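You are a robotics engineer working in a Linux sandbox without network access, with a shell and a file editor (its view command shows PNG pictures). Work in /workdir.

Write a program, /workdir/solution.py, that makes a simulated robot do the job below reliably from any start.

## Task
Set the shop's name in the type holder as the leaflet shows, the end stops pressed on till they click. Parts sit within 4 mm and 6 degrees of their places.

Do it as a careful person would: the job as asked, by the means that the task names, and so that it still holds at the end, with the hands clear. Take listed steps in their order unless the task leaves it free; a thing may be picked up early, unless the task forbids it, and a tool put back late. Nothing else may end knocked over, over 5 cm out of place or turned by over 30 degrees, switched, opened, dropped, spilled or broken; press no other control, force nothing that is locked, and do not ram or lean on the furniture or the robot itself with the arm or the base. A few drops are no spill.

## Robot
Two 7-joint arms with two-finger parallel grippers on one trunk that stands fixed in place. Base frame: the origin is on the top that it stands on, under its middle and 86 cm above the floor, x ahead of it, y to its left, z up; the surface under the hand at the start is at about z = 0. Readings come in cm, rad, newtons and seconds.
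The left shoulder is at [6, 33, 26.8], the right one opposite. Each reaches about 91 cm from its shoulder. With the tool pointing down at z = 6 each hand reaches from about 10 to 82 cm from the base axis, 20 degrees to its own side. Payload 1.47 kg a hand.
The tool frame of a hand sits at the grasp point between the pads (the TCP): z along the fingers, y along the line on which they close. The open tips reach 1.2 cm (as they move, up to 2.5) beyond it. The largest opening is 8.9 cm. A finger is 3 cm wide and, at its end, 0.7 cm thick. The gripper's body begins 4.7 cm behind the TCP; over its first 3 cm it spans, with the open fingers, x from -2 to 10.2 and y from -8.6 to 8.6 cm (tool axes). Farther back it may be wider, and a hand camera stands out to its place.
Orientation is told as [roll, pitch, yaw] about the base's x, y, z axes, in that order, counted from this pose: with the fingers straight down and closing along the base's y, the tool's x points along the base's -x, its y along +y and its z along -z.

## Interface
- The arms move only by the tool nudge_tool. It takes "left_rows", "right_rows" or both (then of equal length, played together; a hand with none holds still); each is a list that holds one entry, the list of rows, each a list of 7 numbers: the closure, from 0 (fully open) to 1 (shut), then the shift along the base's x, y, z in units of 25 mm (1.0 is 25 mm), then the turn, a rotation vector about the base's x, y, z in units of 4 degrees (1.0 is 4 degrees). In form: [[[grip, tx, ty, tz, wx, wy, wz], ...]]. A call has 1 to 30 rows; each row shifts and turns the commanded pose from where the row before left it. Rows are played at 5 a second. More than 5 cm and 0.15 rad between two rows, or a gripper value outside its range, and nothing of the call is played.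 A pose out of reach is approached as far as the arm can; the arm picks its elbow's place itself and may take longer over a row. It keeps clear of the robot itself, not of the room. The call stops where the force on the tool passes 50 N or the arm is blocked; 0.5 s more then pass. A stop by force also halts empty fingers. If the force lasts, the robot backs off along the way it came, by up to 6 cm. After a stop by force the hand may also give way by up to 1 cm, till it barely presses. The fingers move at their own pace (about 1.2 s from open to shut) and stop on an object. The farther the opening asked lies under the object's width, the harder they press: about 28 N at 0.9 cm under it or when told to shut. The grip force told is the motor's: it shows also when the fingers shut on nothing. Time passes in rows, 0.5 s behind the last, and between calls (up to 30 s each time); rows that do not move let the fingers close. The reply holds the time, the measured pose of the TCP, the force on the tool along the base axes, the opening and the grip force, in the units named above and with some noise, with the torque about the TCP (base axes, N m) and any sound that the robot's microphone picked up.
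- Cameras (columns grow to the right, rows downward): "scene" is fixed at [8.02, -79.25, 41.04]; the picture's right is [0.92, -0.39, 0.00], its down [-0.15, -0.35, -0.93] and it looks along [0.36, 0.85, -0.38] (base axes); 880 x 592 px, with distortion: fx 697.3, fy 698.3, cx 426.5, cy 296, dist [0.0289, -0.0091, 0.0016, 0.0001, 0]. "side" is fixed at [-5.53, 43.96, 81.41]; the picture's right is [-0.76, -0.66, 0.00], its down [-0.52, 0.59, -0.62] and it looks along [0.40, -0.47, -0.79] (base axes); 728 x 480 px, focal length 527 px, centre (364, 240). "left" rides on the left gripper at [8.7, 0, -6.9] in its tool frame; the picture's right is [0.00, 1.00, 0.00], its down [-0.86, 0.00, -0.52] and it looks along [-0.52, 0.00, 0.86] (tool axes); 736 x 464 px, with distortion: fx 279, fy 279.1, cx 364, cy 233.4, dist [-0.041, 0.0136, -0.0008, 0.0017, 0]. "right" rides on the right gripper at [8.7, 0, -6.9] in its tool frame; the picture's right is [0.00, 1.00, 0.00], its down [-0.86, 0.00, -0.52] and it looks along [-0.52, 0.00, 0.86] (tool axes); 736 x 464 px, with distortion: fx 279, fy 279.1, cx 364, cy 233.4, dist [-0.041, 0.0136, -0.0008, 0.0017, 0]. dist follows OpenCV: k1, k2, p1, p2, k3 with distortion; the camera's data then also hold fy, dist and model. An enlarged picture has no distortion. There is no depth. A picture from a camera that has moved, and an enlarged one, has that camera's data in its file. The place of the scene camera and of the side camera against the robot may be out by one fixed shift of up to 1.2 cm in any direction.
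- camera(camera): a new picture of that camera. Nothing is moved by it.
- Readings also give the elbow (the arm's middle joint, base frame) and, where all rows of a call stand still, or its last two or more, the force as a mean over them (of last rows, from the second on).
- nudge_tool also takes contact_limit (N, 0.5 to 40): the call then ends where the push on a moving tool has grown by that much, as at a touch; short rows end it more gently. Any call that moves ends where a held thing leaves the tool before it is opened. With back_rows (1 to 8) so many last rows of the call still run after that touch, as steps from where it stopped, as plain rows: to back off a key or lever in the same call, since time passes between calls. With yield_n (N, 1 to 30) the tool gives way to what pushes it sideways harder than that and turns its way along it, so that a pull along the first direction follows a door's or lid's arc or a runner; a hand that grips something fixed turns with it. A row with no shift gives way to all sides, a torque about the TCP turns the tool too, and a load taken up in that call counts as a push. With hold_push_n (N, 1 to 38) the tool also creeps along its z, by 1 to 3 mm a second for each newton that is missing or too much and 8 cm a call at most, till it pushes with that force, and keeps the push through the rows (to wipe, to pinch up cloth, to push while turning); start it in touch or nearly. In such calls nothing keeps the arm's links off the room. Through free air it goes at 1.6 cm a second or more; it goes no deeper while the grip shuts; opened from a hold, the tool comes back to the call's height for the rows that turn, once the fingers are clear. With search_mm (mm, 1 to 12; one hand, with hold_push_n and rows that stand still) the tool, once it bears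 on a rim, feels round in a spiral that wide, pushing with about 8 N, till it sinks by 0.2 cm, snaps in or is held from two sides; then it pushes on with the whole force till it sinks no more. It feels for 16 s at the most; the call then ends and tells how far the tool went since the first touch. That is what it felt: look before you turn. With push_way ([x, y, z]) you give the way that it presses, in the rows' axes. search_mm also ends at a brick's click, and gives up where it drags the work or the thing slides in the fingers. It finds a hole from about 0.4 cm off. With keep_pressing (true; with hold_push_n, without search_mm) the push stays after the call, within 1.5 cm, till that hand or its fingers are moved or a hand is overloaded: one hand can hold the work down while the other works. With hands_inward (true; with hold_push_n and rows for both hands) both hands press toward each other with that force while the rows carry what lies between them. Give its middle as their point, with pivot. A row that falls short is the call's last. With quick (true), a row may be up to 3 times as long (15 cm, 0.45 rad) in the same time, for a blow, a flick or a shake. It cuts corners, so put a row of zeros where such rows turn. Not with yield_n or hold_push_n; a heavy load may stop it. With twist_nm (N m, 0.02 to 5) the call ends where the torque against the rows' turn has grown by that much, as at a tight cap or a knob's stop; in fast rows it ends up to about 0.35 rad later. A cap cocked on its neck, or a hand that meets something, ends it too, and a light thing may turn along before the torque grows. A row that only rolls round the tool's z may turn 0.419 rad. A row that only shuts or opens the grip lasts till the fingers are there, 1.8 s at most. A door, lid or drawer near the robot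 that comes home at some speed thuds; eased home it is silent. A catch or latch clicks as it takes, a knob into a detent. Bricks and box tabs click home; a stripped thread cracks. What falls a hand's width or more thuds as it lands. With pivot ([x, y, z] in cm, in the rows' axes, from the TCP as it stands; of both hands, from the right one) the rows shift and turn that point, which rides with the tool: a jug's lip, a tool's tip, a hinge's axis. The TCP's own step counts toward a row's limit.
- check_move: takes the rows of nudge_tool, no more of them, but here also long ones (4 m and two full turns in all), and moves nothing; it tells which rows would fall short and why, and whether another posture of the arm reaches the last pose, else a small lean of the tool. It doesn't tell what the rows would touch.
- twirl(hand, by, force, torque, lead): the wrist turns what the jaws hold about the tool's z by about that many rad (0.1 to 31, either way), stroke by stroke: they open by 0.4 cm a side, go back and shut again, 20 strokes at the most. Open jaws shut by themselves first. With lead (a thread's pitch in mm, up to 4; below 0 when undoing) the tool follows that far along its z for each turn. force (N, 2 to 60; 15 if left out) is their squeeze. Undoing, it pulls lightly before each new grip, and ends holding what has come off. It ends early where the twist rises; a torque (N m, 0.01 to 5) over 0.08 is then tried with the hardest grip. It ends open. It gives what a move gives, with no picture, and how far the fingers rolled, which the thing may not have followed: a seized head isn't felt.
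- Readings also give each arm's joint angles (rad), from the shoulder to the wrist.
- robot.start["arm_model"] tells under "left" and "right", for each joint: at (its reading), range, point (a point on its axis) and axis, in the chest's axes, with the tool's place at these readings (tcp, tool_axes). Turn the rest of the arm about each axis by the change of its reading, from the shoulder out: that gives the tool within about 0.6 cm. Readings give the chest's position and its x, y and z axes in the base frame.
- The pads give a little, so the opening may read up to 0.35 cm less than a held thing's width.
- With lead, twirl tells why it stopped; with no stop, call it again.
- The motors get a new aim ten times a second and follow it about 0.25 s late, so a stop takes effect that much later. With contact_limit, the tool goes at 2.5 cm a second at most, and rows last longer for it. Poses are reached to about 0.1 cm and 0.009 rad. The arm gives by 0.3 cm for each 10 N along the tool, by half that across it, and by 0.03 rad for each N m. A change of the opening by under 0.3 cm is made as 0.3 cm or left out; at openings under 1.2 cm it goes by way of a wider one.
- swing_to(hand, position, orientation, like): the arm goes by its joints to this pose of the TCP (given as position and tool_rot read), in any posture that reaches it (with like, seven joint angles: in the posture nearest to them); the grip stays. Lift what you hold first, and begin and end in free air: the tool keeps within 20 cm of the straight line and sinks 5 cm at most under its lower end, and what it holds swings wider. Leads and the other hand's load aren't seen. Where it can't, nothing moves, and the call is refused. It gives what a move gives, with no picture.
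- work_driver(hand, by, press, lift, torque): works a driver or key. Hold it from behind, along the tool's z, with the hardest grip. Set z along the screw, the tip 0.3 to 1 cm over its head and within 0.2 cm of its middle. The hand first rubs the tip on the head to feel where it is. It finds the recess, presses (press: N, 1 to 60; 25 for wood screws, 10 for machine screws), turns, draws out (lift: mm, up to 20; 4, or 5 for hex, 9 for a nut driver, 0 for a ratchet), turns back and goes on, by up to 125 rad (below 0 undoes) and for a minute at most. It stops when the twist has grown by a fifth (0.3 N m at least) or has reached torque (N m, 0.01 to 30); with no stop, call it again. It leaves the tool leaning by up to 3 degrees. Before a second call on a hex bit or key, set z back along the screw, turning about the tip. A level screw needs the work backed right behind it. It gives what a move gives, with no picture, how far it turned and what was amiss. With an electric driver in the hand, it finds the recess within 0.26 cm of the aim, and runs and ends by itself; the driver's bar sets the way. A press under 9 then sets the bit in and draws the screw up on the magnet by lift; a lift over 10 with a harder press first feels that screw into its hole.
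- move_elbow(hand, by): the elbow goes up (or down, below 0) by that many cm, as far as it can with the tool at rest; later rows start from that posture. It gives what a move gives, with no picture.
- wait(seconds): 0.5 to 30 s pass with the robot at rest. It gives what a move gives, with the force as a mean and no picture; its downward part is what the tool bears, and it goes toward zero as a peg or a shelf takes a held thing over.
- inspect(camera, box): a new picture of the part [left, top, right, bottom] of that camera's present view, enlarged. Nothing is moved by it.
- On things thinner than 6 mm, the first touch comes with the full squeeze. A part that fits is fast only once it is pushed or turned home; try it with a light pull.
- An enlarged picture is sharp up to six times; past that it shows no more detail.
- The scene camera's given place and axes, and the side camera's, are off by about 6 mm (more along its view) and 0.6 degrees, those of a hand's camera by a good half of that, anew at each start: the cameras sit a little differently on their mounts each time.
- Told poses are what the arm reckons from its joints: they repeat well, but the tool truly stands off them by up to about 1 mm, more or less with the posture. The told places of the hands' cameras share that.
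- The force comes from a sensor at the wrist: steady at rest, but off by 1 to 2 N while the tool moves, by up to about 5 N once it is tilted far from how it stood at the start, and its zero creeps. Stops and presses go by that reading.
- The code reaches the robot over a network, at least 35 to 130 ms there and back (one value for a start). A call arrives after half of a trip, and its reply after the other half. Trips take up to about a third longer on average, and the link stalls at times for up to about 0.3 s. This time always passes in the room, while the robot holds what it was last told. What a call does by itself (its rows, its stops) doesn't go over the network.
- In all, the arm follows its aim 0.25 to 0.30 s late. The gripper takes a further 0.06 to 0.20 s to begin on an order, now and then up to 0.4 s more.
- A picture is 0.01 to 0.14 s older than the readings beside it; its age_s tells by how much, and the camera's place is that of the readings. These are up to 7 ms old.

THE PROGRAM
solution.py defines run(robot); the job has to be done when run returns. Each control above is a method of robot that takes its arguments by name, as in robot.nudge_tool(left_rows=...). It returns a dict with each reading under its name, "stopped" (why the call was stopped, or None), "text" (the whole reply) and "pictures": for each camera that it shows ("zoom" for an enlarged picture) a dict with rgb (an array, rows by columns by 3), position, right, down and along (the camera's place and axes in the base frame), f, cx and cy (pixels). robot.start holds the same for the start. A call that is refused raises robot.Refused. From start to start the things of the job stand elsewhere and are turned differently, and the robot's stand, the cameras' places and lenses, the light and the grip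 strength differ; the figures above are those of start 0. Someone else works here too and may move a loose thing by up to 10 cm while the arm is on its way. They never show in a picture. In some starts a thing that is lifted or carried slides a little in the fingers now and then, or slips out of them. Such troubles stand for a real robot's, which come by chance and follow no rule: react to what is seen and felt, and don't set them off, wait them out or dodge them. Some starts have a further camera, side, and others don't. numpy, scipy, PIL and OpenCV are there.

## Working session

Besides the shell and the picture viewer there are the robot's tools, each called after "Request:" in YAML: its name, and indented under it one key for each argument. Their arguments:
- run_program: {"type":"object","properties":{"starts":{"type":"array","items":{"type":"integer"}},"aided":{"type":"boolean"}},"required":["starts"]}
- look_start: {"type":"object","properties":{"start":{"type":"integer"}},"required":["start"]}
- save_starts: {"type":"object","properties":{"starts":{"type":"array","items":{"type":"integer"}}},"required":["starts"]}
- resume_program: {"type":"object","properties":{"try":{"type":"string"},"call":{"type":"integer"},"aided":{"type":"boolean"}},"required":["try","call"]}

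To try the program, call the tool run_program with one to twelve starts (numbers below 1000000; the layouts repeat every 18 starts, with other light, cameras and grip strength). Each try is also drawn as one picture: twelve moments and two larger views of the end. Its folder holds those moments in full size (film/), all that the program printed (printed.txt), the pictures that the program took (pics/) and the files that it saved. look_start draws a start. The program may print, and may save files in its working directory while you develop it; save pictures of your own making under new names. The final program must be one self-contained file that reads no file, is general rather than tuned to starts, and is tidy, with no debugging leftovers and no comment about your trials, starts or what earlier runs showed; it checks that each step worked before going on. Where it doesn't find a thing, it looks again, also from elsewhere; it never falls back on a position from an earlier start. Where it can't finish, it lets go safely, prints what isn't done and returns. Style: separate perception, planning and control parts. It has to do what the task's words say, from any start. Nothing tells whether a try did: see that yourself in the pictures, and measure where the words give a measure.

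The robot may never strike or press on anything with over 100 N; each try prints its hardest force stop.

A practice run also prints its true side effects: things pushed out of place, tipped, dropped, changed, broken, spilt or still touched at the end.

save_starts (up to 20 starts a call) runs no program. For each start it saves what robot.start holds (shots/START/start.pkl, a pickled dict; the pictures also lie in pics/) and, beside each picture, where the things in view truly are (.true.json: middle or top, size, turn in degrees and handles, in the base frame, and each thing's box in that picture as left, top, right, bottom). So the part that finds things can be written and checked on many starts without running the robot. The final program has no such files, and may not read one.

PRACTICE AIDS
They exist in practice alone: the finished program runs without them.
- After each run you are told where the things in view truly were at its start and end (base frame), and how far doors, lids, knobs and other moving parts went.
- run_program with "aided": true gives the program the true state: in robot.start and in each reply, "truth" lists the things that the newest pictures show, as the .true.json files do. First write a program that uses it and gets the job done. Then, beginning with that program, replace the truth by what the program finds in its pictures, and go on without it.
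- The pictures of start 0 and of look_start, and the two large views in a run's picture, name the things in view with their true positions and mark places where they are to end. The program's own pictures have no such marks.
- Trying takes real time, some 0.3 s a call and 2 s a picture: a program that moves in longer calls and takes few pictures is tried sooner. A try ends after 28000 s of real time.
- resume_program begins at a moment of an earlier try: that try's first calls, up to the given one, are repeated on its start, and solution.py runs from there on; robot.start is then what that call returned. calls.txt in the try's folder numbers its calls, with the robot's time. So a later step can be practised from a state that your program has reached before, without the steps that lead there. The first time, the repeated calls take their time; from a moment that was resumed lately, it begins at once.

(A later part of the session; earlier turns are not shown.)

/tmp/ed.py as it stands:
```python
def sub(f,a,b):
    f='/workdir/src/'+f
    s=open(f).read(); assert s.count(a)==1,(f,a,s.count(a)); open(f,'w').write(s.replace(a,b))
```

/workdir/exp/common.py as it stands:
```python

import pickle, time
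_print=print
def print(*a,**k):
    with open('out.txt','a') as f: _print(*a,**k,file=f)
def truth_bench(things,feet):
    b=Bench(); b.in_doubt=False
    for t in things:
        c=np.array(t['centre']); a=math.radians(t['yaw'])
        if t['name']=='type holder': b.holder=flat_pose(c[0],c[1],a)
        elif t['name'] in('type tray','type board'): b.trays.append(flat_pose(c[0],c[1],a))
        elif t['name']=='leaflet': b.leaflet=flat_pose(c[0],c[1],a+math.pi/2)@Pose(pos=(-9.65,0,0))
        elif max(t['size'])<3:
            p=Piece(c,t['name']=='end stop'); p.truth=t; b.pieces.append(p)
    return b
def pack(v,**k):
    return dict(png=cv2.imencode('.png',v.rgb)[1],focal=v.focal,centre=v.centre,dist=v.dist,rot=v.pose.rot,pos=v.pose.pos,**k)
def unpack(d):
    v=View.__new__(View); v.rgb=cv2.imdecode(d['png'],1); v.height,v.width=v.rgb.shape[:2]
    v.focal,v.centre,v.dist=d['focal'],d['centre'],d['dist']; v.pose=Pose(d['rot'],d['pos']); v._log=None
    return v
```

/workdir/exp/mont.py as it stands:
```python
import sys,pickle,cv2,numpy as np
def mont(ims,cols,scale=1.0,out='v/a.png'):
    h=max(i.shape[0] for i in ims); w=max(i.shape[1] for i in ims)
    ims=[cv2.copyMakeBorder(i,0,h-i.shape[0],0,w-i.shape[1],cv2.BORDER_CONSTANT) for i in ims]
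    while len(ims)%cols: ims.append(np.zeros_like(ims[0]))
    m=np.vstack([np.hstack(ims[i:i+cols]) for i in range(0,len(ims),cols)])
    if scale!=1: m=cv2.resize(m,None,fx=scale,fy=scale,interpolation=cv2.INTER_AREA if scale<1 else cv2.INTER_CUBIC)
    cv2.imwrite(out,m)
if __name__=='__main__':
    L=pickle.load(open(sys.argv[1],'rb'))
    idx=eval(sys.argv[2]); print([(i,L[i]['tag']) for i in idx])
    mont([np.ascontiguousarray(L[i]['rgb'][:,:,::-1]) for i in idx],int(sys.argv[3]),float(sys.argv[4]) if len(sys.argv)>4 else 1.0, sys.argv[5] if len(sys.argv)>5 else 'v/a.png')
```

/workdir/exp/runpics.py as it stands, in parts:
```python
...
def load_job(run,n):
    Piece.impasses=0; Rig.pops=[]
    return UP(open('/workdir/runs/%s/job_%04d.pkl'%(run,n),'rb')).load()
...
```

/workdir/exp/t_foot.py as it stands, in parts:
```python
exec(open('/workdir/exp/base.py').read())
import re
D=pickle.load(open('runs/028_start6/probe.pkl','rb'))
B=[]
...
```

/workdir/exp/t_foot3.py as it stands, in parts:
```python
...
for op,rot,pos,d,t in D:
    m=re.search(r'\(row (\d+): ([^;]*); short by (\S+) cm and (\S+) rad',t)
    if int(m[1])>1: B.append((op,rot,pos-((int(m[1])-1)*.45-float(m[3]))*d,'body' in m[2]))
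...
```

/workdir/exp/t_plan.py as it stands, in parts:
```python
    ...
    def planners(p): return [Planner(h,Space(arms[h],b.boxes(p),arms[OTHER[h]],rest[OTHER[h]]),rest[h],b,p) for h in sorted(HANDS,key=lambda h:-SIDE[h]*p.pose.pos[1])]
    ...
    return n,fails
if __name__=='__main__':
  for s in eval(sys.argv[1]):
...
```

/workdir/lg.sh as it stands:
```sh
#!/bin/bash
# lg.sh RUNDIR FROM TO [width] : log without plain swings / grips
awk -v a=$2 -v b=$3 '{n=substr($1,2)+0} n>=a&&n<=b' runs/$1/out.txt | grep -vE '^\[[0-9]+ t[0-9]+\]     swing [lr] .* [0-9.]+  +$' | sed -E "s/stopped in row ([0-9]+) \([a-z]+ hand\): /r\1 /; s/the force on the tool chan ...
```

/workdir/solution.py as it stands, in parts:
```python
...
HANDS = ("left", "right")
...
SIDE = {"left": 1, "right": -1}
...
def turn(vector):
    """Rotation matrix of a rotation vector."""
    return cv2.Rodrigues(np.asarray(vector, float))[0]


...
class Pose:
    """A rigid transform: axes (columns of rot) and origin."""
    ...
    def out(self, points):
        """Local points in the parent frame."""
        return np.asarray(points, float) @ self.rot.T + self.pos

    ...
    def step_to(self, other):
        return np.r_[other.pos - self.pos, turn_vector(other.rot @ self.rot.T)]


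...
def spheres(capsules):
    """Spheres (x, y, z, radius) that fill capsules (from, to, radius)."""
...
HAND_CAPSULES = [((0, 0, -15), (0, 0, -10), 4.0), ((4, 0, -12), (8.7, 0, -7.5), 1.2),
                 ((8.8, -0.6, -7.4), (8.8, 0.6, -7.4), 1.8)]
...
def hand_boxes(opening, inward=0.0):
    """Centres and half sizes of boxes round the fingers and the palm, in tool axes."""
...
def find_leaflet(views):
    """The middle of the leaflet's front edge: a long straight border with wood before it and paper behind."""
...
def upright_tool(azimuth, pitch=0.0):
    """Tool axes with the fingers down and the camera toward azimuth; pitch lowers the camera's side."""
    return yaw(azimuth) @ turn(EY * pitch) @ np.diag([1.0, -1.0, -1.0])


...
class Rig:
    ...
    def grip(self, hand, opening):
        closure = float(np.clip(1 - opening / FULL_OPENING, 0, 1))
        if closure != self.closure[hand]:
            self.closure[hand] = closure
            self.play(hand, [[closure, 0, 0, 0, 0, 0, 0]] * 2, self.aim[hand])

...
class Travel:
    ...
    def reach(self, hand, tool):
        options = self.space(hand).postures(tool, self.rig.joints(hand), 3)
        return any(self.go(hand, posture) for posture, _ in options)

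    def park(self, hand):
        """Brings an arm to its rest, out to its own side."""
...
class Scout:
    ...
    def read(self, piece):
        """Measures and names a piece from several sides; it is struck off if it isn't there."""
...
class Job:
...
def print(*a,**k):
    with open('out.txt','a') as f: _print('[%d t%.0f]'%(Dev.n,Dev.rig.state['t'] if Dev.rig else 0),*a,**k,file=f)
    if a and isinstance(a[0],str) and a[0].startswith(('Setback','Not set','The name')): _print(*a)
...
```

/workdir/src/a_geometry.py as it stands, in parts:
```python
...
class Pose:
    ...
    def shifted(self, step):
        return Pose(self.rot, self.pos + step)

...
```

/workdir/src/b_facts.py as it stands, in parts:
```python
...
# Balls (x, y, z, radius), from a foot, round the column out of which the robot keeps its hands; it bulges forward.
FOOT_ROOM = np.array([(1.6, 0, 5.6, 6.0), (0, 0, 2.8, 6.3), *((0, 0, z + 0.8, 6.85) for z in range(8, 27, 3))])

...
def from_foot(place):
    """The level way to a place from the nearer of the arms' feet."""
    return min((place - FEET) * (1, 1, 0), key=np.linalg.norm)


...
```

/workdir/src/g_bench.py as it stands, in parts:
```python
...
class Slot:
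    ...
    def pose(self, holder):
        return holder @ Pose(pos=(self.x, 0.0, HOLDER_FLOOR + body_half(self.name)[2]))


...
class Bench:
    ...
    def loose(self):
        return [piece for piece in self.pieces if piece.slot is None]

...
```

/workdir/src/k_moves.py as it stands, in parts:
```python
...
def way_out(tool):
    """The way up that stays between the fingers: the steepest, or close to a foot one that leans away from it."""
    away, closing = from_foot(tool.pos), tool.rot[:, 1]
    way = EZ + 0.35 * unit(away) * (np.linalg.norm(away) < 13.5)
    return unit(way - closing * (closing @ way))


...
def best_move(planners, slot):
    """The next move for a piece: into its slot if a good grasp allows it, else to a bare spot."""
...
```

Request:
run_program:
  starts: [150,168,146,148,147,152]

```text
start 150: the program ran to its end; ended at 1662 s after 811 calls; force stops 0; side effects: none; picture: runs/029_start150/film.png
truly, at the start (base frame, cm): type holder middle [28.7, -5.6, 1.7], turned 21.0 degrees; diamond type middle [32.5, 29.8, 1.2], turned -2.0 degrees; letter l type middle [33.4, -27.8, 1.1], turned 61.0 degrees; letter e type middle [23.5, 18.4, 2.2], turned 16.0 degrees; letter v type middle [15.9, 33.5, 0.9], turned 2.0 degrees; letter a type middle [27.1, -21.3, 2.3], turned -63.0 degrees; letter r type middle [20.2, 14.0, 1.2], turned -90.0 degrees; letter r type middle [34.0, -21.6, 0.9], turned 45.0 degrees; letter o type middle [27.0, 22.6, 2.2], turned 7.0 degrees; diamond type middle [15.3, -37.3, 0.6], turned 95.0 degrees; end stop middle [20.5, 22.9, 2.0], turned 172.0 degrees; end stop middle [17.7, -19.4, 1.0], turned 50.0 degrees; letter n type middle [27.1, -33.2, 2.2], turned -97.0 degrees; leaflet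 middle [56.5, -7.7, 13.3], turned -91.0 degrees; type board middle [24.7, -30.2, 0.7], turned -97.0 degrees; letter t type middle [27.2, 29.3, 2.2], turned -88.0 degrees
truly, at the end (base frame, cm): type holder middle [28.7, -5.6, 1.7], turned 22.0 degrees; diamond type middle [35.1, -3.1, 3.4], turned -159.0 degrees; letter l type middle [23.8, -7.5, 3.4], turned 22.0 degrees; letter e type middle [25.2, -7.0, 3.4], turned 22.0 degrees; letter v type middle [26.8, -6.4, 3.4], turned 21.0 degrees; letter a type middle [28.6, -5.7, 3.4], turned 21.0 degrees; letter r type middle [31.9, -4.3, 3.4], turned 21.0 degrees; letter r type middle [30.3, -5.0, 3.4], turned 21.0 degrees; letter o type middle [33.6, -3.6, 3.4], turned -159.0 degrees; diamond type middle [22.5, -8.0, 3.4], turned -158.0 degrees; end stop middle [36.6, -2.5, 3.2], turned 21.0 degrees; end stop middle [20.8, -8.7, 3.2], turned 22.0 degrees; letter n type middle [27.1, -33.2, 2.2], turned -97.0 degrees; letter t type middle [27.2, 29.3, 2.2], turned -88.0 degrees; type board middle [24.7, -30.2, 0.7], turned -97.0 degrees; type tray middle [24.5, 26.5, 0.7], turned -88.0 degrees
Setback: the fingers didn't get round the V.
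Setback: no way was found to take the V.
Setback: the fingers didn't get round the V.
Setback: the fingers didn't get round the V.
Setback: the fingers didn't get round the V.
Setback: the fingers didn't get round the V.
Setback: the fingers didn't get round the V.
Setback: the fingers didn't get round the V.
Setback: the fingers didn't get round the V.
Setback: the fingers didn't get round the V.
Setback: the fingers didn't get round the V.
Setback: the fingers didn't get round the V.
Setback: the fingers didn't get round the V.
Setback: the fingers didn't get round the V.
Setback: no way was found to take the V.
Setback: the fingers didn't get round the V.
Setback: the fingers didn't get round the V.
Setback: the fingers didn't get round the V.
Setback: no way was found to take the V.
The name is set and both end stops have clicked.

start 168: the program ran to its end; ended at 1520 s after 739 calls; force stops 0; side effects: none; picture: runs/029_start168/film.png
truly, at the start (base frame, cm): type holder middle [28.7, -5.6, 1.7], turned 21.0 degrees; diamond type middle [32.5, 29.8, 1.2], turned -2.0 degrees; letter l type middle [33.4, -27.9, 1.1], turned 61.0 degrees; letter e type middle [23.5, 18.4, 2.2], turned 16.0 degrees; letter v type middle [16.0, 33.5, 0.9], turned 2.0 degrees; letter a type middle [27.1, -21.3, 2.3], turned -63.0 degrees; letter r type middle [20.2, 14.0, 1.2], turned -90.0 degrees; letter r type middle [34.0, -21.6, 0.9], turned 45.0 degrees; letter o type middle [27.0, 22.6, 2.2], turned 7.0 degrees; diamond type middle [15.3, -37.4, 0.6], turned 95.0 degrees; end stop middle [20.5, 22.8, 2.0], turned 172.0 degrees; end stop middle [17.7, -19.4, 1.0], turned 50.0 degrees; leaflet middle [56.5, -7.8, 13.3], turned -91.0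 degrees; letter n type middle [27.1, -33.2, 2.2], turned -97.0 degrees; type board middle [24.7, -30.2, 0.7], turned -97.0 degrees; letter t type middle [27.2, 29.3, 2.2], turned -88.0 degrees
truly, at the end (base frame, cm): type holder middle [28.7, -5.6, 1.7], turned 21.0 degrees; diamond type middle [35.1, -3.1, 3.4], turned -159.0 degrees; letter l type middle [23.8, -7.5, 3.4], turned 21.0 degrees; letter e type middle [25.2, -7.0, 3.4], turned 21.0 degrees; letter v type middle [26.7, -6.4, 3.4], turned 21.0 degrees; letter a type middle [28.6, -5.6, 3.4], turned 21.0 degrees; letter r type middle [31.9, -4.4, 3.4], turned 21.0 degrees; letter r type middle [30.3, -5.0, 3.4], turned 21.0 degrees; letter o type middle [33.6, -3.6, 3.4], turned -159.0 degrees; diamond type middle [22.4, -8.0, 3.4], turned 24.0 degrees; end stop middle [36.6, -2.5, 3.2], turned -159.0 degrees; end stop middle [20.8, -8.7, 3.2], turned 21.0 degrees; letter n type middle [27.1, -33.2, 2.2], turned -97.0 degrees; letter t type middle [27.2, 29.3, 2.2], turned -88.0 degrees; type board middle [24.7, -30.2, 0.7], turned -97.0 degrees; type tray middle [24.5, 26.5, 0.7], turned -88.0 degrees
Setback: the fingers didn't get round the V.
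Setback: the fingers didn't get round the V.
Setback: the fingers didn't get round the V.
Setback: the fingers didn't get round the V.
Setback: the fingers didn't get round the V.
Setback: the fingers didn't get round the V.
Setback: the fingers didn't get round the V.
Setback: the fingers didn't get round the V.
Setback: the fingers didn't get round the V.
Setback: no way was found to take the V.
Setback: the fingers didn't get round the V.
Setback: the fingers didn't get round the V.
The name is set and both end stops have clicked.

start 146: the program ran to its end; ended at 1375 s after 727 calls; force stops 0; side effects: none; picture: runs/029_start146/film.png
truly, at the start (base frame, cm): type holder middle [18.8, -5.1, 1.7], turned 46.0 degrees; diamond type middle [12.7, 23.5, 1.2], turned -180.0 degrees; letter l type middle [11.1, -41.7, 0.7], turned 10.0 degrees; letter e type middle [17.7, 13.3, 2.2], turned 1.0 degrees; letter v type middle [21.9, 13.9, 2.2], turned 38.0 degrees; letter a type middle [28.7, -29.2, 1.1], turned 82.0 degrees; letter r type middle [21.4, 30.1, 2.2], turned -165.0 degrees; letter r type middle [14.5, -37.3, 2.4], turned 139.0 degrees; letter o type middle [14.7, 7.2, 1.1], turned -2.0 degrees; diamond type middle [26.8, -37.9, 1.2], turned 13.0 degrees; end stop middle [28.2, 18.7, 1.0], turned -100.0 degrees; end stop middle [12.8, -22.8, 1.0], turned 173.0 degrees; leaflet middle [53.2, 7.6, 13.3], turned -89.0 degrees; letter t type middle [22.8, 23.9, 2.2], turned -90.0 degrees; letter n type middle [22.7, -32.9, 2.2], turned -95.0 degrees; type tray middle [20.0, 21.2, 0.7], turned -90.0 degrees
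truly, at the end (base frame, cm): type holder middle [18.8, -5.1, 1.7], turned 46.0 degrees; diamond type middle [23.6, -0.2, 3.4], turned 45.0 degrees; letter l type middle [15.1, -8.9, 3.4], turned 45.0 degrees; letter e type middle [16.1, -7.8, 3.4], turned 45.0 degrees; letter v type middle [17.4, -6.6, 3.4], turned 45.0 degrees; letter a type middle [18.7, -5.2, 3.4], turned 45.0 degrees; letter r type middle [21.2, -2.7, 3.4], turned 45.0 degrees; letter r type middle [20.0, -3.9, 3.4], turned 45.0 degrees; letter o type middle [22.5, -1.3, 3.4], turned -135.0 degrees; diamond type middle [14.1, -9.9, 3.4], turned 46.0 degrees; end stop middle [12.9, -11.1, 3.2], turned -134.0 degrees; end stop middle [24.7, 1.0, 3.2], turned 45.0 degrees; letter n type middle [22.7, -32.9, 2.2], turned -95.0 degrees; type board middle [20.2, -30.0, 0.7], turned -95.0 degrees; letter t type middle [22.8, 23.9, 2.2], turned -90.0 degrees; type tray middle [20.0, 21.2, 0.7], turned -90.0 degrees
Setback: the fingers didn't get round the R.
Setback: the R slipped out.
Setback: the A slipped out.
Setback: the A slipped out on the way.
The name is set and both end stops have clicked.

start 148: the program ran to its end; ended at 1109 s after 591 calls; force stops 0; side effects: none; picture: runs/029_start148/film.png
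truly, at the start (base frame, cm): type holder middle [24.8, 4.1, 1.7], turned 9.0 degrees; diamond type middle [11.2, 18.5, 1.1], turned 107.0 degrees; letter l type middle [28.5, -27.2, 0.7], turned -173.0 degrees; letter e type middle [12.9, 22.7, 1.2], turned -161.0 degrees; letter v type middle [22.1, 33.6, 2.2], turned -82.0 degrees; letter a type middle [28.6, -13.6, 1.0], turned 45.0 degrees; letter r type middle [28.7, 16.3, 1.1], turned 97.0 degrees; letter r type middle [13.4, -12.0, 1.1], turned 14.0 degrees; letter o type middle [29.3, 28.8, 1.0], turned 22.0 degrees; diamond type middle [22.0, -39.6, 0.6], turned 132.0 degrees; end stop middle [21.2, 16.7, 2.2], turned -112.0 degrees; end stop middle [12.4, -26.1, 1.4], turned 150.0 degrees; letter t type middle [23.1, 27.2, 2.2], turned -89.0 degrees; leaflet middle [56.8, -2.8, 13.3], turned -93.0 degrees; type tray middle [20.3, 24.5, 0.7], turned -89.0 degrees; letter n type middle [22.8, -28.9, 2.2], turned -90.0 degrees
truly, at the end (base frame, cm): type holder middle [24.8, 4.1, 1.7], turned 9.0 degrees; diamond type middle [18.2, 3.0, 3.4], turned -171.0 degrees; letter l type middle [19.5, 3.2, 3.4], turned 9.0 degrees; letter e type middle [21.0, 3.5, 3.4], turned 9.0 degrees; letter v type middle [22.7, 3.8, 3.4], turned 9.0 degrees; letter a type middle [24.6, 4.0, 3.4], turned 9.0 degrees; letter r type middle [26.5, 4.4, 3.4], turned 9.0 degrees; letter r type middle [28.2, 4.6, 3.4], turned 9.0 degrees; letter o type middle [30.0, 4.9, 3.4], turned 9.0 degrees; diamond type middle [31.6, 5.1, 3.4], turned 9.0 degrees; end stop middle [33.2, 5.4, 3.2], turned -171.0 degrees; end stop middle [16.4, 2.8, 3.2], turned -172.0 degrees; letter n type middle [22.8, -28.9, 2.2], turned -90.0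 degrees; letter t type middle [23.1, 27.2, 2.2], turned -89.0 degrees; type board middle [20.0, -26.2, 0.7], turned -90.0 degrees; type tray middle [20.3, 24.5, 0.7], turned -89.0 degrees
Setback: the fingers didn't get round the end stop.
The name is set and both end stops have clicked.

start 147: the program ran to its end; ended at 1066 s after 541 calls; force stops 0; side effects: none; picture: runs/029_start147/film.png
truly, at the start (base frame, cm): type holder middle [27.6, -11.2, 1.7], turned -170.0 degrees; diamond type middle [32.3, 10.7, 1.2], turned -147.0 degrees; letter l type middle [20.2, -20.7, 1.2], turned -166.0 degrees; letter e type middle [27.5, 12.4, 2.2], turned -135.0 degrees; letter v type middle [17.0, 25.3, 0.9], turned -62.0 degrees; letter a type middle [19.3, -39.8, 1.0], turned 31.0 degrees; letter r type middle [19.9, 13.3, 2.4], turned -23.0 degrees; letter r type middle [27.2, -38.1, 2.4], turned 49.0 degrees; letter o type middle [17.4, 32.2, 1.5], turned 108.0 degrees; diamond type middle [23.4, -32.6, 2.3], turned 59.0 degrees; end stop middle [32.4, 30.2, 1.4], turned 84.0 degrees; end stop middle [32.0, -28.0, 2.2], turned -8.0 degrees; leaflet middle [59.6, 4.5, 13.3], turned -79.0 degrees; letter n type middle [30.5, -33.6, 2.2], turned -88.0 degrees; type board middle [27.7, -31.0, 0.7], turned -89.0 degrees; letter t type middle [27.8, 23.9, 2.2], turned -90.0 degrees
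truly, at the end (base frame, cm): type holder middle [27.6, -11.2, 1.7], turned -170.0 degrees; diamond type middle [20.9, -12.4, 3.4], turned -169.0 degrees; letter l type middle [32.9, -10.2, 3.4], turned -169.0 degrees; letter e type middle [31.3, -10.5, 3.4], turned -169.0 degrees; letter v type middle [29.7, -10.8, 3.4], turned -169.0 degrees; letter a type middle [27.7, -11.1, 3.4], turned -169.0 degrees; letter r type middle [25.9, -11.5, 3.4], turned -169.0 degrees; letter r type middle [24.2, -11.8, 3.4], turned -169.0 degrees; letter o type middle [22.4, -12.1, 3.4], turned -169.0 degrees; diamond type middle [34.3, -10.0, 3.4], turned 11.0 degrees; end stop middle [35.9, -9.7, 3.2], turned 10.0 degrees; end stop middle [19.3, -12.7, 3.2], turned 11.0 degrees; letter n type middle [30.5, -33.6, 2.2], turned -88.0 degrees; type board middle [27.7, -31.0, 0.7], turned -89.0 degrees; letter t type middle [27.8, 23.9, 2.2], turned -90.0 degrees; type tray middle [25.0, 21.2, 0.7], turned -90.0 degrees
The name is set and both end stops have clicked.

start 152: the program ran to its end; ended at 1108 s after 584 calls; force stops 0; side effects: none; picture: runs/029_start152/film.png
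truly, at the start (base frame, cm): type holder middle [22.5, 0.7, 1.7], turned -163.0 degrees; diamond type middle [17.0, 37.8, 1.1], turned -101.0 degrees; letter l type middle [29.4, -14.0, 2.2], turned -176.0 degrees; letter e type middle [18.1, 20.5, 0.8], turned -123.0 degrees; letter v type middle [24.3, 20.6, 2.3], turned 138.0 degrees; letter a type middle [25.7, -19.5, 2.4], turned 40.0 degrees; letter r type middle [30.0, 25.4, 2.3], turned 21.0 degrees; letter r type middle [16.7, -26.0, 0.9], turned -158.0 degrees; letter o type middle [20.8, 30.0, 2.3], turned -88.0 degrees; diamond type middle [19.2, -10.0, 1.5], turned -19.0 degrees; end stop middle [33.7, 31.7, 1.0], turned 121.0 degrees; end stop middle [23.9, -30.5, 2.0], turned -50.0 degrees; leaflet middle [62.4, 12.4, 13.3], turned -98.0 degrees; letter t type middle [28.3, 31.3, 2.2], turned -90.0 degrees; type tray middle [25.5, 28.6, 0.7], turned -90.0 degrees; letter n type middle [28.2, -24.9, 2.2], turned -87.0 degrees
truly, at the end (base frame, cm): type holder middle [22.5, 0.7, 1.7], turned -163.0 degrees; diamond type middle [28.9, 2.6, 3.4], turned -163.0 degrees; letter l type middle [27.5, 2.3, 3.4], turned -163.0 degrees; letter e type middle [26.1, 1.8, 3.4], turned -163.0 degrees; letter v type middle [24.5, 1.3, 3.4], turned -163.0 degrees; letter a type middle [22.6, 0.8, 3.4], turned -163.0 degrees; letter r type middle [19.2, -0.3, 3.4], turned -163.0 degrees; letter r type middle [20.8, 0.2, 3.4], turned -163.0 degrees; letter o type middle [17.5, -0.9, 3.4], turned -163.0 degrees; diamond type middle [15.9, -1.3, 3.4], turned 17.0 degrees; end stop middle [30.6, 3.2, 3.2], turned 17.0 degrees; end stop middle [14.4, -1.8, 3.2], turned 17.0 degrees; letter t type middle [28.3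, 31.3, 2.2], turned -90.0 degrees; type tray middle [25.5, 28.6, 0.7], turned -90.0 degrees; letter n type middle [28.2, -24.9, 2.2], turned -87.0 degrees; type board middle [25.3, -22.4, 0.7], turned -86.0 degrees
Setback: the L slipped out.
The name is set and both end stops have clicked.
```

```bash
cd /workdir && cp v/solution_024.py solution.py; for r in 029_start168 029_start150; do echo "== $r"; a=$(grep -m1 "MOVE V" runs/$r/out.txt | sed -E 's/^\[([0-9]+) .*/\1/'); b=$(grep "didn't get round the V" runs/$r/out.txt | tail -1 | sed -E 's/^\[([0-9]+) .*/\1/'); ./lg.sh $r $a $((b+30)) 130 | grep -E "MOVE|cl: [468]|no way" | sed -E 's/ F \[.*\] op/ op/; s/up \[.*stage//; s/cpu.*//' | head -48; done; for r in 029_start146 029_start148; do for n in $(grep "didn't get round" runs/$r/out.txt | sed -E 's/^\[([0-9]+) .*/\1/'); do echo "== $r $n"; ./lg.sh $r $((n-26)) $n 180 | grep -v "reading" | tail -12; done; done
```

```text
== 029_start168
[333] MOVE V left [16.04 33.37 0.93]  [30. 46. 0.93] ax1 op3.3 cost 7.9 tilt 52/52 
[338] nudge l {cl: 6} [18.42 32.57 6.55] op 3.33 0.1 
[339] nudge l {cl: 4} [17.69 32.75 4.39] op 3.33 0.1 
[349] MOVE V left [16.04 33.37 0.93]  [30. 46. 1.47] ax1 op2.8 cost 7.6 tilt 30/43 
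[353] nudge l {cl: 6} [17.73 32.77 6.7 ] op 2.72 0.0 
[354] nudge l {cl: 4} [17.42 32.87 5.59] op 2.72 0.0 
[364] MOVE V right [16.03 33.42 0.93]  [20. 6. 1.47] ax1 op2.8 cost 9.9 tilt 30/43 
[370] nudge r {cl: 6} [17.58 33.06 6.83] op 2.64 0.1 
[371] nudge r {cl: 4} [17.36 33.13 6.26] op 2.64 0.0 
[382] MOVE V right [16.02 33.41 0.93]  [26. 6. 1.47] ax1 op3.3 cost 10.0 tilt 53/20 
[388] nudge r {cl: 6} [18.38 32.77 6.52] op 3.33 0.1 
[389] nudge r {cl: 4} [17.74 32.92 4.39] op 3.33 0.1 
[401] MOVE V left [16.05 33.38 0.93]  [30. 46. 1.47] ax1 op2.8 cost 12.5 tilt 30/43 
[405] nudge l {cl: 6} [17.88 32.73 6.66] op 2.72 0.0 
[406] nudge l {cl: 4} [17.42 32.87 5.39] op 2.72 0.0 
[414] MOVE V left [16.04 33.4 0.93]  [30. 46. 1.47] ax1 op2.8 cost 14.9 tilt 30/43 
[418] nudge l {cl: 6} [17.87 32.72 6.65] op 2.8 0.1 
[419] nudge l {cl: 4} [17.41 32.82 5.31] op 2.8 0.1 
[427] MOVE V right [16.03 33.36 0.93]  [20. 6. 1.47] ax1 op2.8 cost 17.1 tilt 30/43 
[433] nudge r {cl: 6} [17.64 32.97 6.76] op 2.72 0.2 
[434] nudge r {cl: 4} [17.42 32.97 6.19] op 2.72 0.1 
[445] MOVE V right [16.09 33.42 0.93]  [26. 6. 1.47] ax1 op2.8 cost 19.2 tilt 45/28 
[451] nudge r {cl: 6} [18.23 32.74 6.69] op 2.72 0.0 
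[452] nudge r {cl: 4} [17.64 32.89 4.88] op 2.72 0.1 
[464] MOVE V left [16.01 33.41 0.93]  [30. 46. 1.47] ax1 op2.8 cost 20.8 tilt 22/50 
[468] nudge l {cl: 6} [17.54 32.83 6.82] op 2.8 0.0 
[469] nudge l {cl: 4} [17.22 32.96 5.72] op 2.8 0.0 
[489] Setback: no way was found to take the V.
[489] MOVE V left [16.03 33.39 0.93]  [30. 46. 0.93] ax1 op3.3 cost 17.5 tilt 45/45 
[493] nudge l {cl: 6} [18.4 32.53 6.76] op 3.28 0.1 
[494] nudge l {cl: 4} [17.74 32.79 4.49] op 3.28 0.1 
[504] MOVE V right [16.01 33.41 0.93]  [26. 6. 0.93] ax1 op2.8 cost 10.6 tilt 23/23 
[509] nudge r {cl: 6} [17.17 33.11 6.76] op 2.72 0.1 
[510] nudge r {cl: 4} [17.2 33.11 6.66] op 2.72 0.1 
[521] MOVE V right [16.01 33.41 0.92]  [20. 6. 0.93] ax1 op2.8 cost 20.9 tilt 45/45 
[527] nudge r {cl: 6} [18.54 32.55 6.76] op 2.72 0.1 
[528] nudge r {cl: 4} [17.61 32.93 3.92] op 2.72 0.1 
[533] nudge r {cl: 6} [21.58 5.97 4.91] op 2.08 27.8 
[547] MOVE V left [19.85 5.8 0.93]  [20. 6. 1.28] ax1 op3.3 cost 1.9 tilt 8/65 
[551] nudge l {cl: 6} [18.68 5.89 6.09] op 3.33 0.1 
== 029_start150
[333] MOVE V left [15.94 33.51 0.93]  [32. 46. 0.93] ax1 op3.3 cost 9.6 tilt 52/52 
[338] nudge l {cl: 6} [18.38 32.68 6.62] op 3.33 0.2 
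[339] nudge l {cl: 4} [17.71 32.91 4.7 ] op 3.33 0.1 
[356] Setback: no way was found to take the V.
[356] MOVE V left [15.88 33.49 0.92]  [32. 46. 0.93] ax1 op2.8 cost 4.5 tilt 23/23 
[360] nudge l {cl: 6} [17.45 32.97 6.33] op 2.8 0.1 
[361] nudge l {cl: 4} [17.3 32.99 5.89] op 2.8 0.1 
[371] MOVE V right [15.91 33.55 0.93]  [26. 6. 0.93] ax1 op2.8 cost 6.4 tilt 23/23 
[378] nudge r {cl: 6} [17.45 32.89 6.5 ] op 2.6 0.2 
[379] nudge r {cl: 4} [17.23 32.88 5.78] op 2.63 0.0 
[391] MOVE V right [15.91 33.49 0.93]  [20. 6. 0.93] ax1 op2.8 cost 8.8 tilt 45/45 
[396] nudge r {cl: 6} [18.37 32.46 6.63] op 2.63 0.1 
[397] nudge r {cl: 4} [17.66 32.68 4.51] op 2.63 0.0 
[407] MOVE V left [15.91 33.47 0.92]  [32. 46. 0.93] ax1 op2.8 cost 9.0 tilt 23/23 
[411] nudge l {cl: 6} [17.39 32.94 6.68] op 2.77 0.0 
[412] nudge l {cl: 4} [17.29 32.99 6.11] op 2.77 0.1 
[421] MOVE V left [15.88 33.47 0.93]  [32. 46. 0.93] ax1 op2.8 cost 10.6 tilt 45/45 
[425] nudge l {cl: 6} [18.13 32.65 6.53] op 2.8 0.0 
[426] nudge l {cl: 4} [17.68 32.81 5.01] op 2.8 0.1 
[436] MOVE V right [15.93 33.49 0.92]  [20. 6. 0.93] ax1 op2.8 cost 13.2 tilt 45/45 
[441] nudge r {cl: 6} [18.16 32.52 6.48] op 2.63 0.1 
[442] nudge r {cl: 4} [17.68 32.71 4.87] op 2.63 0.1 
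[452] MOVE V right [15.92 33.5 0.92]  [20. 6. 0.93] ax1 op2.8 cost 15.7 tilt 45/45 
[457] nudge r {cl: 6} [18.29 32.45 6.5 ] op 2.63 0.0 
[458] nudge r {cl: 4} [17.7 32.72 4.71] op 2.63 0.1 
[468] MOVE V left [15.9 33.51 0.92]  [32. 46. 0.93] ax1 op2.8 cost 17.9 tilt 45/45 
[472] nudge l {cl: 6} [18.03 32.78 6.47] op 2.8 0.0 
[473] nudge l {cl: 4} [17.62 32.83 5.14] op 2.8 0.1 
[476] nudge l {cl: 6} [21.26 32.2 12.83] op 8.85 0.1 
[484] MOVE V left [15.94 33.47 0.93]  [32. 46. 0.93] ax1 op2.8 cost 20.6 tilt 45/45 
[488] nudge l {cl: 6} [18.03 32.78 6.4 ] op 2.77 0.1 
[489] nudge l {cl: 4} [17.67 32.95 5.35] op 2.77 0.1 
[492] nudge l {cl: 6} [21.25 32.24 13.09] op 8.88 0.0 
[498] MOVE V right [15.93 33.52 0.93]  [20. 6. 1.47] ax1 op2.8 cost 13.5 tilt 23/50 
[503] nudge r {cl: 6} [17.59 32.81 6.85] op 2.63 0.0 
[504] nudge r {cl: 4} [17.27 32.95 5.68] op 2.63 0.0 
[513] MOVE V right [15.92 33.49 0.93]  [20. 6. 1.47] ax1 op2.8 cost 15.8 tilt 23/50 
[518] nudge r {cl: 6} [17.54 32.84 6.91] op 2.63 0.0 
[519] nudge r {cl: 4} [17.29 32.92 5.8 ] op 2.63 0.0 
[531] MOVE V left [15.93 33.52 0.93]  [32. 46. 1.47] ax1 op2.8 cost 18.5 tilt 23/50 
[535] nudge l {cl: 6} [17.55 32.9 6.8 ] op 2.77 0.0 
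[536] nudge l {cl: 4} [17.33 33.01 5.88] op 2.77 0.2 
[550] Setback: no way was found to take the V.
[550] MOVE V left [15.91 33.48 0.93]  [32. 46. 0.93] ax1 op3.3 cost 16.6 tilt 23/23 
[554] nudge l {cl: 6} [17.48 32.94 6.84] op 3.28 0.1 
[555] nudge l {cl: 4} [17.31 32.95 6.25] op 3.28 0.1 
[565] MOVE V right [15.93 33.49 0.93]  [20. 6. 0.93] ax1 op3.3 cost 18.5 tilt 45/45 
[571] nudge r {cl: 6} [18.5 32.49 6.91] op 3.33 0.1 
== 029_start146 344
[327] nudge l [20.64 -3.36 11.28] F [ 0.1 0.1 -0.1] op 2.72 0.1 
[328] shows R True 0.86 
[328] MOVE R right [ 14.61 -37.42 2.28] up [0.21 0.13 0.97] -> stage [ 28. -50. 1.05] ax1 op3.3 cost 1.4 tilt 21/8 cpu 41
[329] nudge r [ 33.05 -52.02 23.97] F [0.1 0.1 0.4] op 3.28 0.0 
[333] refit R True share [0.97] moved [-0.1 0.13 -0.01] [-0. -0.63 1.88] [ 14.5 -37.29 2.28] yaw 141.2 tilt 13.7 
[334] nudge r {cl: 6} [ 16.25 -37.84 7.62] F [0.4 0.5 0.4] op 3.28 0.1 
[335] nudge r {cl: 4} [ 15.49 -37.62 5.44] F [0.6 0.1 0.5] op 3.28 0.1 
[336] nudge r [ 17.34 -38.19 10.72] F [0.5 0.7 0. ] op 3.28 0.1 
[337] nudge r [ 17.33 -38.18 10.7 ] F [0.5 0.5 0.3] op 8.88 0.1 
[344] READ True R True [ 14.64 -37.43 2.2 ] yaw 139.8 tilt 12.9 
[344] Setback: the fingers didn't get round the R.
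[344] MOVE R right [ 14.64 -37.43 2.2 ] up [0.19 0.12 0.97] -> stage [ 34. -44. 1.05] ax1 op3.3 cost 2.6 tilt 20/8 cpu 46
== 029_start148 181
[163] nudge l [33.15 5.39 9.78] F [ 0.5 0.2 -0.2] op 3.0 0.0 
[164] shows end stop True 0.00 
[164] MOVE end stop right [ 12.38 -26.08 1.49] up [-0.53 0. 0.85] -> stage [34. -6. 1.] ax0 op3.2 cost 3.3 tilt 39/22 cpu 21
[165] nudge r [ 32.96 -52. 23.99] F [0.4 0. 0.7] op 3.24 0.1 
[169] refit end stop True share [1.] moved [-0.01 0.09 0. ] [-0.6 0.32 -0.26] [ 12.38 -25.99 1.49] yaw 149.5 tilt 32.2 
[170] nudge r {cl: 6} [ 10.57 -23.03 6.37] F [ 0.5 -0.1 0.5] op 3.24 0.0 
[171] nudge r {cl: 4} [ 11.1 -24.46 4.39] F [0.4 0. 0.2] op 3.24 0.2 
[172] nudge r [ 9.83 -21.21 8.61] F [ 0.5 -0.1 0.3] op 3.24 0.0 
[173] nudge r [ 9.84 -21.23 8.59] F [ 0.3 -0.1 0. ] op 8.85 0.0 
[181] READ True end stop True [ 12.37 -26.14 1.52] yaw 149.6 tilt 32.5 
[181] Setback: the fingers didn't get round the end stop.
[181] MOVE end stop right [ 12.37 -26.14 1.52] up [-0.54 -0. 0.84] -> stage [ 36. -20. 1.] ax0 op2.6 cost 5.3 tilt 35/15 cpu 27
```

```bash
cd /workdir && cat src/[a-y]_*.py > solution.py && cat >> solution.py <<'P'

import pickle,re
def run(robot):
    job=Job(robot); rig=job.rig; rng=np.random.default_rng(1); out=[]
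    job.bench.leaflet=find_leaflet(list(rig.first_views.values()))
    for hand in HANDS:
        for h in HANDS: job.travel.park(h)
        s=-SIDE[hand]
        print(job.travel.reach(hand,Pose(upright_tool(0.0),(28,22*s,12))))
        for op in (2.8,0.0):
            rig.grip(hand,op)
            for k in range(330 if op else 120):
                bearing=s*rng.uniform(-1.5,0.6); out_dir=np.array([math.cos(bearing),math.sin(bearing),0])
                az=0.6*bearing-0.5*s+rng.uniform(-.9,.9); tilt=rng.uniform(.25,1.0) if op else rng.uniform(.9,1.3)
                rot=turn(-tilt*np.array([-math.sin(az),math.cos(az),0])*-1)@upright_tool(az+math.pi*rng.integers(2)+rng.uniform(-.7,.7))
                start=Pose(rot,np.array([6,33*s,rng.uniform(1.5,7) if op else rng.uniform(0,14)])+16*out_dir)
                st=rig.aim[hand].step_to(start); g=rig.closure[hand]
                rows=[[g,*(st[:3]/2.5),*(np.degrees(st[3:])/4)]]+[[g,*(-0.3*out_dir/2.5),0,0,0]]*29
                t=robot.check_move(**{hand+'_rows':[np.array(rows).tolist()]})['text']
                out.append((op,start.rot,start.pos,out_dir,t))
    pickle.dump(out,open('probe.pkl','wb'))
P
```

```text
(no output)
```

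Request:
run_program:
  starts: [6]
  aided: true

```text
start 6: the program ran to its end; ended at 135 s after 913 calls; force stops 0; side effects: none; picture: runs/030_start6/film.png
truly, at the start (base frame, cm): type holder middle [28.7, -5.6, 1.7], turned 21.0 degrees; diamond type middle [32.5, 29.8, 1.2], turned -2.0 degrees; letter l type middle [33.4, -27.8, 1.1], turned 61.0 degrees; letter e type middle [23.5, 18.4, 2.2], turned 16.0 degrees; letter v type middle [15.9, 33.5, 0.9], turned 2.0 degrees; letter a type middle [27.1, -21.3, 2.3], turned -63.0 degrees; letter r type middle [20.2, 14.0, 1.2], turned -90.0 degrees; letter r type middle [34.0, -21.6, 0.9], turned 45.0 degrees; letter o type middle [27.0, 22.6, 2.2], turned 7.0 degrees; diamond type middle [15.3, -37.3, 0.6], turned 95.0 degrees; end stop middle [20.5, 22.9, 2.0], turned 172.0 degrees; end stop middle [17.7, -19.4, 1.0], turned 50.0 degrees; letter n type middle [27.1, -33.2, 2.2], turned -97.0 degrees; type board middle [24.7, -30.2, 0.7], turned -97.0 degrees; leaflet middle [56.5, -7.7, 13.3], turned -91.0 degrees; letter t type middle [27.2, 29.3, 2.2], turned -88.0 degrees
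truly, at the end (base frame, cm): type holder middle [28.7, -5.6, 1.7], turned 21.0 degrees; diamond type middle [32.5, 29.8, 1.2], turned -2.0 degrees; letter l type middle [33.4, -27.8, 1.1], turned 61.0 degrees; letter e type middle [23.5, 18.4, 2.2], turned 16.0 degrees; letter v type middle [15.9, 33.5, 0.9], turned 2.0 degrees; letter a type middle [27.1, -21.3, 2.3], turned -63.0 degrees; letter r type middle [20.2, 14.0, 1.2], turned -90.0 degrees; letter r type middle [34.0, -21.6, 0.9], turned 45.0 degrees; letter o type middle [27.0, 22.6, 2.2], turned 7.0 degrees; diamond type middle [15.3, -37.3, 0.6], turned 95.0 degrees; end stop middle [20.5, 22.9, 2.0], turned 172.0 degrees; end stop middle [17.7, -19.4, 1.0], turned 50.0 degrees; letter t type middle [27.2, 29.3, 2.2], turned -88.0 degrees; type tray middle [24.5, 26.5, 0.7], turned -88.0 degrees; leaflet middle [56.5, -7.7, 13.3], turned -91.0 degrees
True
True
```

```bash
cd /workdir && cp v/solution_024.py solution.py && cat > exp/t_foot4.py <<'P'
exec(open('/workdir/exp/base.py').read())
import re,collections
B=[]; why=collections.Counter()
for fn,step in (('runs/030_start6/probe.pkl',.3),('runs/028_start6/probe.pkl',.45)):
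  for op,rot,pos,d,t in pickle.load(open(fn,'rb')):
    m=re.search(r'\(row (\d+): ([^;]*); short by (\S+) cm and (\S+) rad',t); why[(m[2],int(m[1])>1) if m else 'free']+=1
    if m and int(m[1])>1 and 'body' in m[2]:
        s=np.sign(pos[1]); M=np.diag([1,s,1.]); p=pos-((int(m[1])-1)*step-float(m[3]))*d
        B.append((op,M@rot@M,M@p-(6,33,0),s))
balls=spheres(HAND_CAPSULES)
def pts(op):
    c,h=hand_boxes(op); G=np.array(list(itertools.product(np.linspace(-1,1,7),repeat=3)))
    P=np.vstack([a+G*b for a,b in zip(c,h)]); lab=np.repeat(np.arange(len(c)),len(G))
    return np.vstack([np.c_[P,np.zeros(len(P))],balls]),np.r_[lab,np.full(len(balls),20)]
if __name__=='__main__':
  print(why); im=np.full((560,1500,3),255,np.uint8)
  for op,rot,pos,s in B:
    P,lab=pts(op); W=P[:,:3]@rot.T+pos; r=np.linalg.norm(W[:,:2]-(1.6,0),axis=1)-P[:,3]; k=r.argmin()
    col=(0,0,255) if lab[k]==20 else (0,160,0) if lab[k]<2 else (255,0,0) if lab[k]<4 else (255,200,0) if lab[k]<6 else (200,0,200)
    cv2.circle(im,(int((r[k]-3)*100),int(500-W[k,2]*25)),3,col,-1 if s>0 else 1)
    if lab[k]<6 and lab[k]>1:
        for panel,(a,b) in enumerate(((-3,2.5),(2.5,8))):
            if a<W[k,2]<b: cv2.circle(im,(int(620+panel*450+W[k,0]*40),int(180-W[k,1]*40)),3,col,-1 if s>0 else 1)
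  for x in range(3,9): cv2.line(im,((x-3)*100,0),((x-3)*100,560),(220,220,220)); cv2.putText(im,str(x),((x-3)*100,555),0,.4,(0,0,0))
  for z in range(0,20,2): cv2.putText(im,str(z),(0,500-z*25),0,.4,(0,0,0))
  for panel in range(2): cv2.circle(im,(620+panel*450+64,180),int(6.7*40),(200,200,200)); cv2.circle(im,(620+panel*450,180),3,(0,0,0),-1)
  cv2.imwrite('v/a.png',im)
P
python3 exp/t_foot4.py
```

```text
Counter({("the arm would meet the robot's body", True): 802, ('the arm is stretched', False): 258, ('the arm would meet the other arm', True): 107, ('joint 7 at its end (1 is at the shoulder)', False): 43, ("the arm would meet the robot's body", False): 35, 'free': 13, ('the arm would meet the other arm', False): 2})
```

View /workdir/v/a.png

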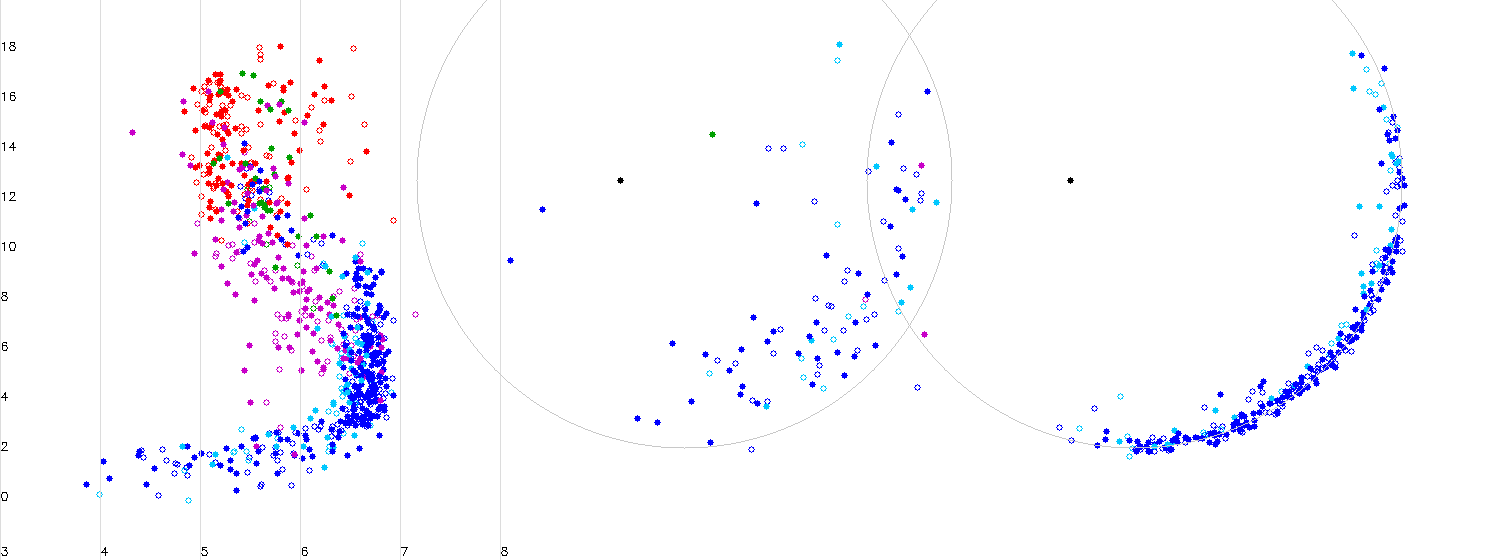

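```bash
cd /workdir && python3 - <<'P'
exec(open('/tmp/ed.py').read())
sub('b_facts.py','FOOT_ROOM = np.array([(1.6, 0, 5.6, 6.0), (0, 0, 2.8, 6.3), *((0, 0, z + 0.8, 6.85) for z in range(8, 27, 3))])','FOOT_ROOM = np.array([(1.6, 0, z, 6.15) for z in (4, 6, 8)] + [(0, 0, z, 6.7) for z in range(3, 28, 3)])')
P
cat > exp/t_v3.py <<'P'
exec(open('/workdir/exp/runpics.py').read())
def true_gap(t,op):
    c,h=hand_boxes(op); G=np.array(list(itertools.product(np.linspace(-1,1,7),repeat=3))); P=np.vstack([a+G*b for a,b in zip(c[2:8],h[2:8])])
    foot=t.pos*(1,1,0)-from_foot(t.pos); W=np.vstack([t.shifted(k*way_out(t)).out(P) for k in np.arange(0,6,.25)])-foot
    return (np.linalg.norm(W[:,:2]-(1.6,0),axis=1)-np.interp(W[:,2],[0,1,2,3,9,11],[4.5,5.3,6.1,6.7,6.7,5.5])).min()
R=[(d[5:],int(sorted(glob.glob(d+'/job_*.pkl'))[0][-8:-4])) for d in sorted(glob.glob('runs/021_start*')+glob.glob('runs/018*')+glob.glob('runs/029*')+glob.glob('runs/026_start114'))]
for run,n in R[int(sys.argv[1])::2]:
    job=load_job(run,n); b=job.bench
    for p in b.loose():
        r=np.linalg.norm(from_foot(p.pose.pos))
        if r>12.5 or p.name in 'NT': continue
        slot=next(s for s in b.slots if s.name==p.name); t0=time.time()
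        while (m:=best_move(job.planners(p),slot)) is None and p.impasses<4: p.impasses+=1
        if m is None: print(run,p.name,p.pose.pos.round(1),'r %.1f'%r,'NO MOVE'); continue
        t=p.pose@m.grasp.pose
        print(run,p.name,p.pose.pos.round(2),'r %.1f'%r,'imp',p.impasses,m.hand,'slot' if m.slot else 'stage','op %.1f cost %.1f tilt %.0f'%(m.grasp.opening,m.grasp.cost,np.degrees(np.arccos(-t.rot[2,2]))),t.pos.round(2),'true gap %.2f'%true_gap(t,m.grasp.opening),'%.0fs'%(time.time()-t0))
P
OMP_NUM_THREADS=1 python3 exp/t_v3.py 0 > /tmp/a.txt & OMP_NUM_THREADS=1 python3 exp/t_v3.py 1 > /tmp/b.txt; wait; sort /tmp/a.txt /tmp/b.txt
```

```text
018_start2 E [ 11.31 -41.78   0.79] r 10.3 imp 0 right stage op 3.3 cost 4.8 tilt 37 [ 11.62 -43.09   3.4 ] true gap 1.55 2s
018_start2 R [ 14.55 -37.36   2.27] r 9.6 imp 0 right slot op 3.3 cost 1.9 tilt 21 [ 15.72 -37.9    4.73] true gap 0.42 2s
018_start2 diamond [12.66 23.41  1.05] r 11.7 imp 0 left stage op 3.3 cost 3.0 tilt 45 [13.17 23.41  3.36] true gap 0.53 7s
018_start2 end stop [ 12.77 -22.78   1.  ] r 12.3 imp 0 right stage op 3.3 cost 1.9 tilt 45 [ 13.6  -22.88   3.34] true gap 1.15 7s
018_start3 O [17.48 32.18  1.46] r 11.5 imp 0 left stage op 3.1 cost 3.1 tilt 16 [17.47 32.19  4.45] true gap 0.51 6s
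018_start4 E [13.   22.74  1.05] r 12.4 imp 0 left stage op 2.8 cost 3.2 tilt 8 [12.99 22.76  4.16] true gap 3.04 4s
018_start4 end stop [ 12.37 -26.1    1.58] r 9.4 imp 0 right stage op 3.2 cost 3.5 tilt 36 [ 11.67 -24.35   3.92] true gap 0.84 5s
018_start5 L [18.14 32.62  0.7 ] r 12.1 imp 0 left stage op 3.3 cost 2.3 tilt 15 [17.54 32.47  3.25] true gap 1.14 2s
018_start6 V [16.07 33.46  0.92] r 10.1 imp 3 left stage op 3.3 cost 5.7 tilt 15 [17.   33.14  4.03] true gap 0.26 28s
018_start6 diamond [ 15.37 -37.4    0.62] r 10.4 imp 0 right stage op 3.5 cost 4.7 tilt 23 [ 15.68 -37.4    3.13] true gap 0.54 2s
021_start15 R [ 18.32 -32.38   1.47] r 12.3 imp 0 right stage op 2.9 cost 2.1 tilt 7 [ 18.45 -32.35   4.28] true gap 2.09 4s
021_start8 diamond [16.96 37.79  1.06] r 12.0 imp 0 left stage op 2.5 cost 0.2 tilt 15 [17.09 37.76  3.34] true gap 0.80 2s
026_start114 V [16.15 33.47  0.92] r 10.2 imp 2 left stage op 3.3 cost 6.4 tilt 53 [17.87 32.87  3.82] true gap 0.18 19s
026_start114 diamond [ 15.36 -37.41   0.62] r 10.3 imp 0 right stage op 3.5 cost 4.6 tilt 23 [ 15.67 -37.4    3.13] true gap 0.52 2s
029_start146 L [ 11.37 -41.9    0.7 ] r 10.4 imp 0 right stage op 3.5 cost 6.8 tilt 45 [ 11.6  -43.38   3.12] true gap 1.66 2s
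029_start146 R [ 14.61 -37.42   2.28] r 9.7 imp 0 right slot op 3.3 cost 1.9 tilt 21 [ 15.7  -37.9    4.72] true gap 0.40 2s
029_start146 diamond [12.7  23.46  1.05] r 11.7 imp 0 left stage op 3.3 cost 2.9 tilt 45 [13.24 23.46  3.36] true gap 0.52 7s
029_start146 end stop [ 12.84 -22.68   1.  ] r 12.4 imp 0 right stage op 3.3 cost 1.6 tilt 38 [ 13.71 -22.79   3.4 ] true gap 1.24 7s
029_start147 O [17.55 32.16  1.57] r 11.6 imp 0 left stage op 3.1 cost 2.9 tilt 16 [17.52 32.18  4.48] true gap 0.55 6s
029_start148 E [12.98 22.72  1.05] r 12.4 imp 0 left stage op 2.8 cost 3.2 tilt 8 [12.97 22.74  4.16] true gap 3.03 4s
029_start148 end stop [ 12.38 -26.08   1.49] r 9.4 imp 0 right stage op 2.6 cost 4.0 tilt 35 [ 11.73 -24.36   3.79] true gap 0.85 5s
029_start150 V [15.94 33.51  0.92] r 9.9 imp 2 left stage op 2.8 cost 9.1 tilt 52 [17.81 32.86  3.78] true gap 0.14 19s
029_start150 diamond [ 15.34 -37.53   0.62] r 10.4 imp 0 right stage op 3.5 cost 4.7 tilt 23 [ 15.61 -37.51   3.15] true gap 0.51 2s
029_start152 diamond [17.21 37.72  1.06] r 12.2 imp 0 left stage op 2.5 cost 0.2 tilt 15 [17.28 37.7   3.34] true gap 0.97 2s
029_start168 V [16.04 33.37  0.92] r 10.0 imp 1 left stage op 2.8 cost 10.2 tilt 52 [17.84 32.74  3.8 ] true gap 0.18 10s
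029_start168 diamond [ 15.43 -37.49   0.62] r 10.4 imp 0 right stage op 3.5 cost 4.6 tilt 23 [ 15.72 -37.48   3.19] true gap 0.58 2s
```

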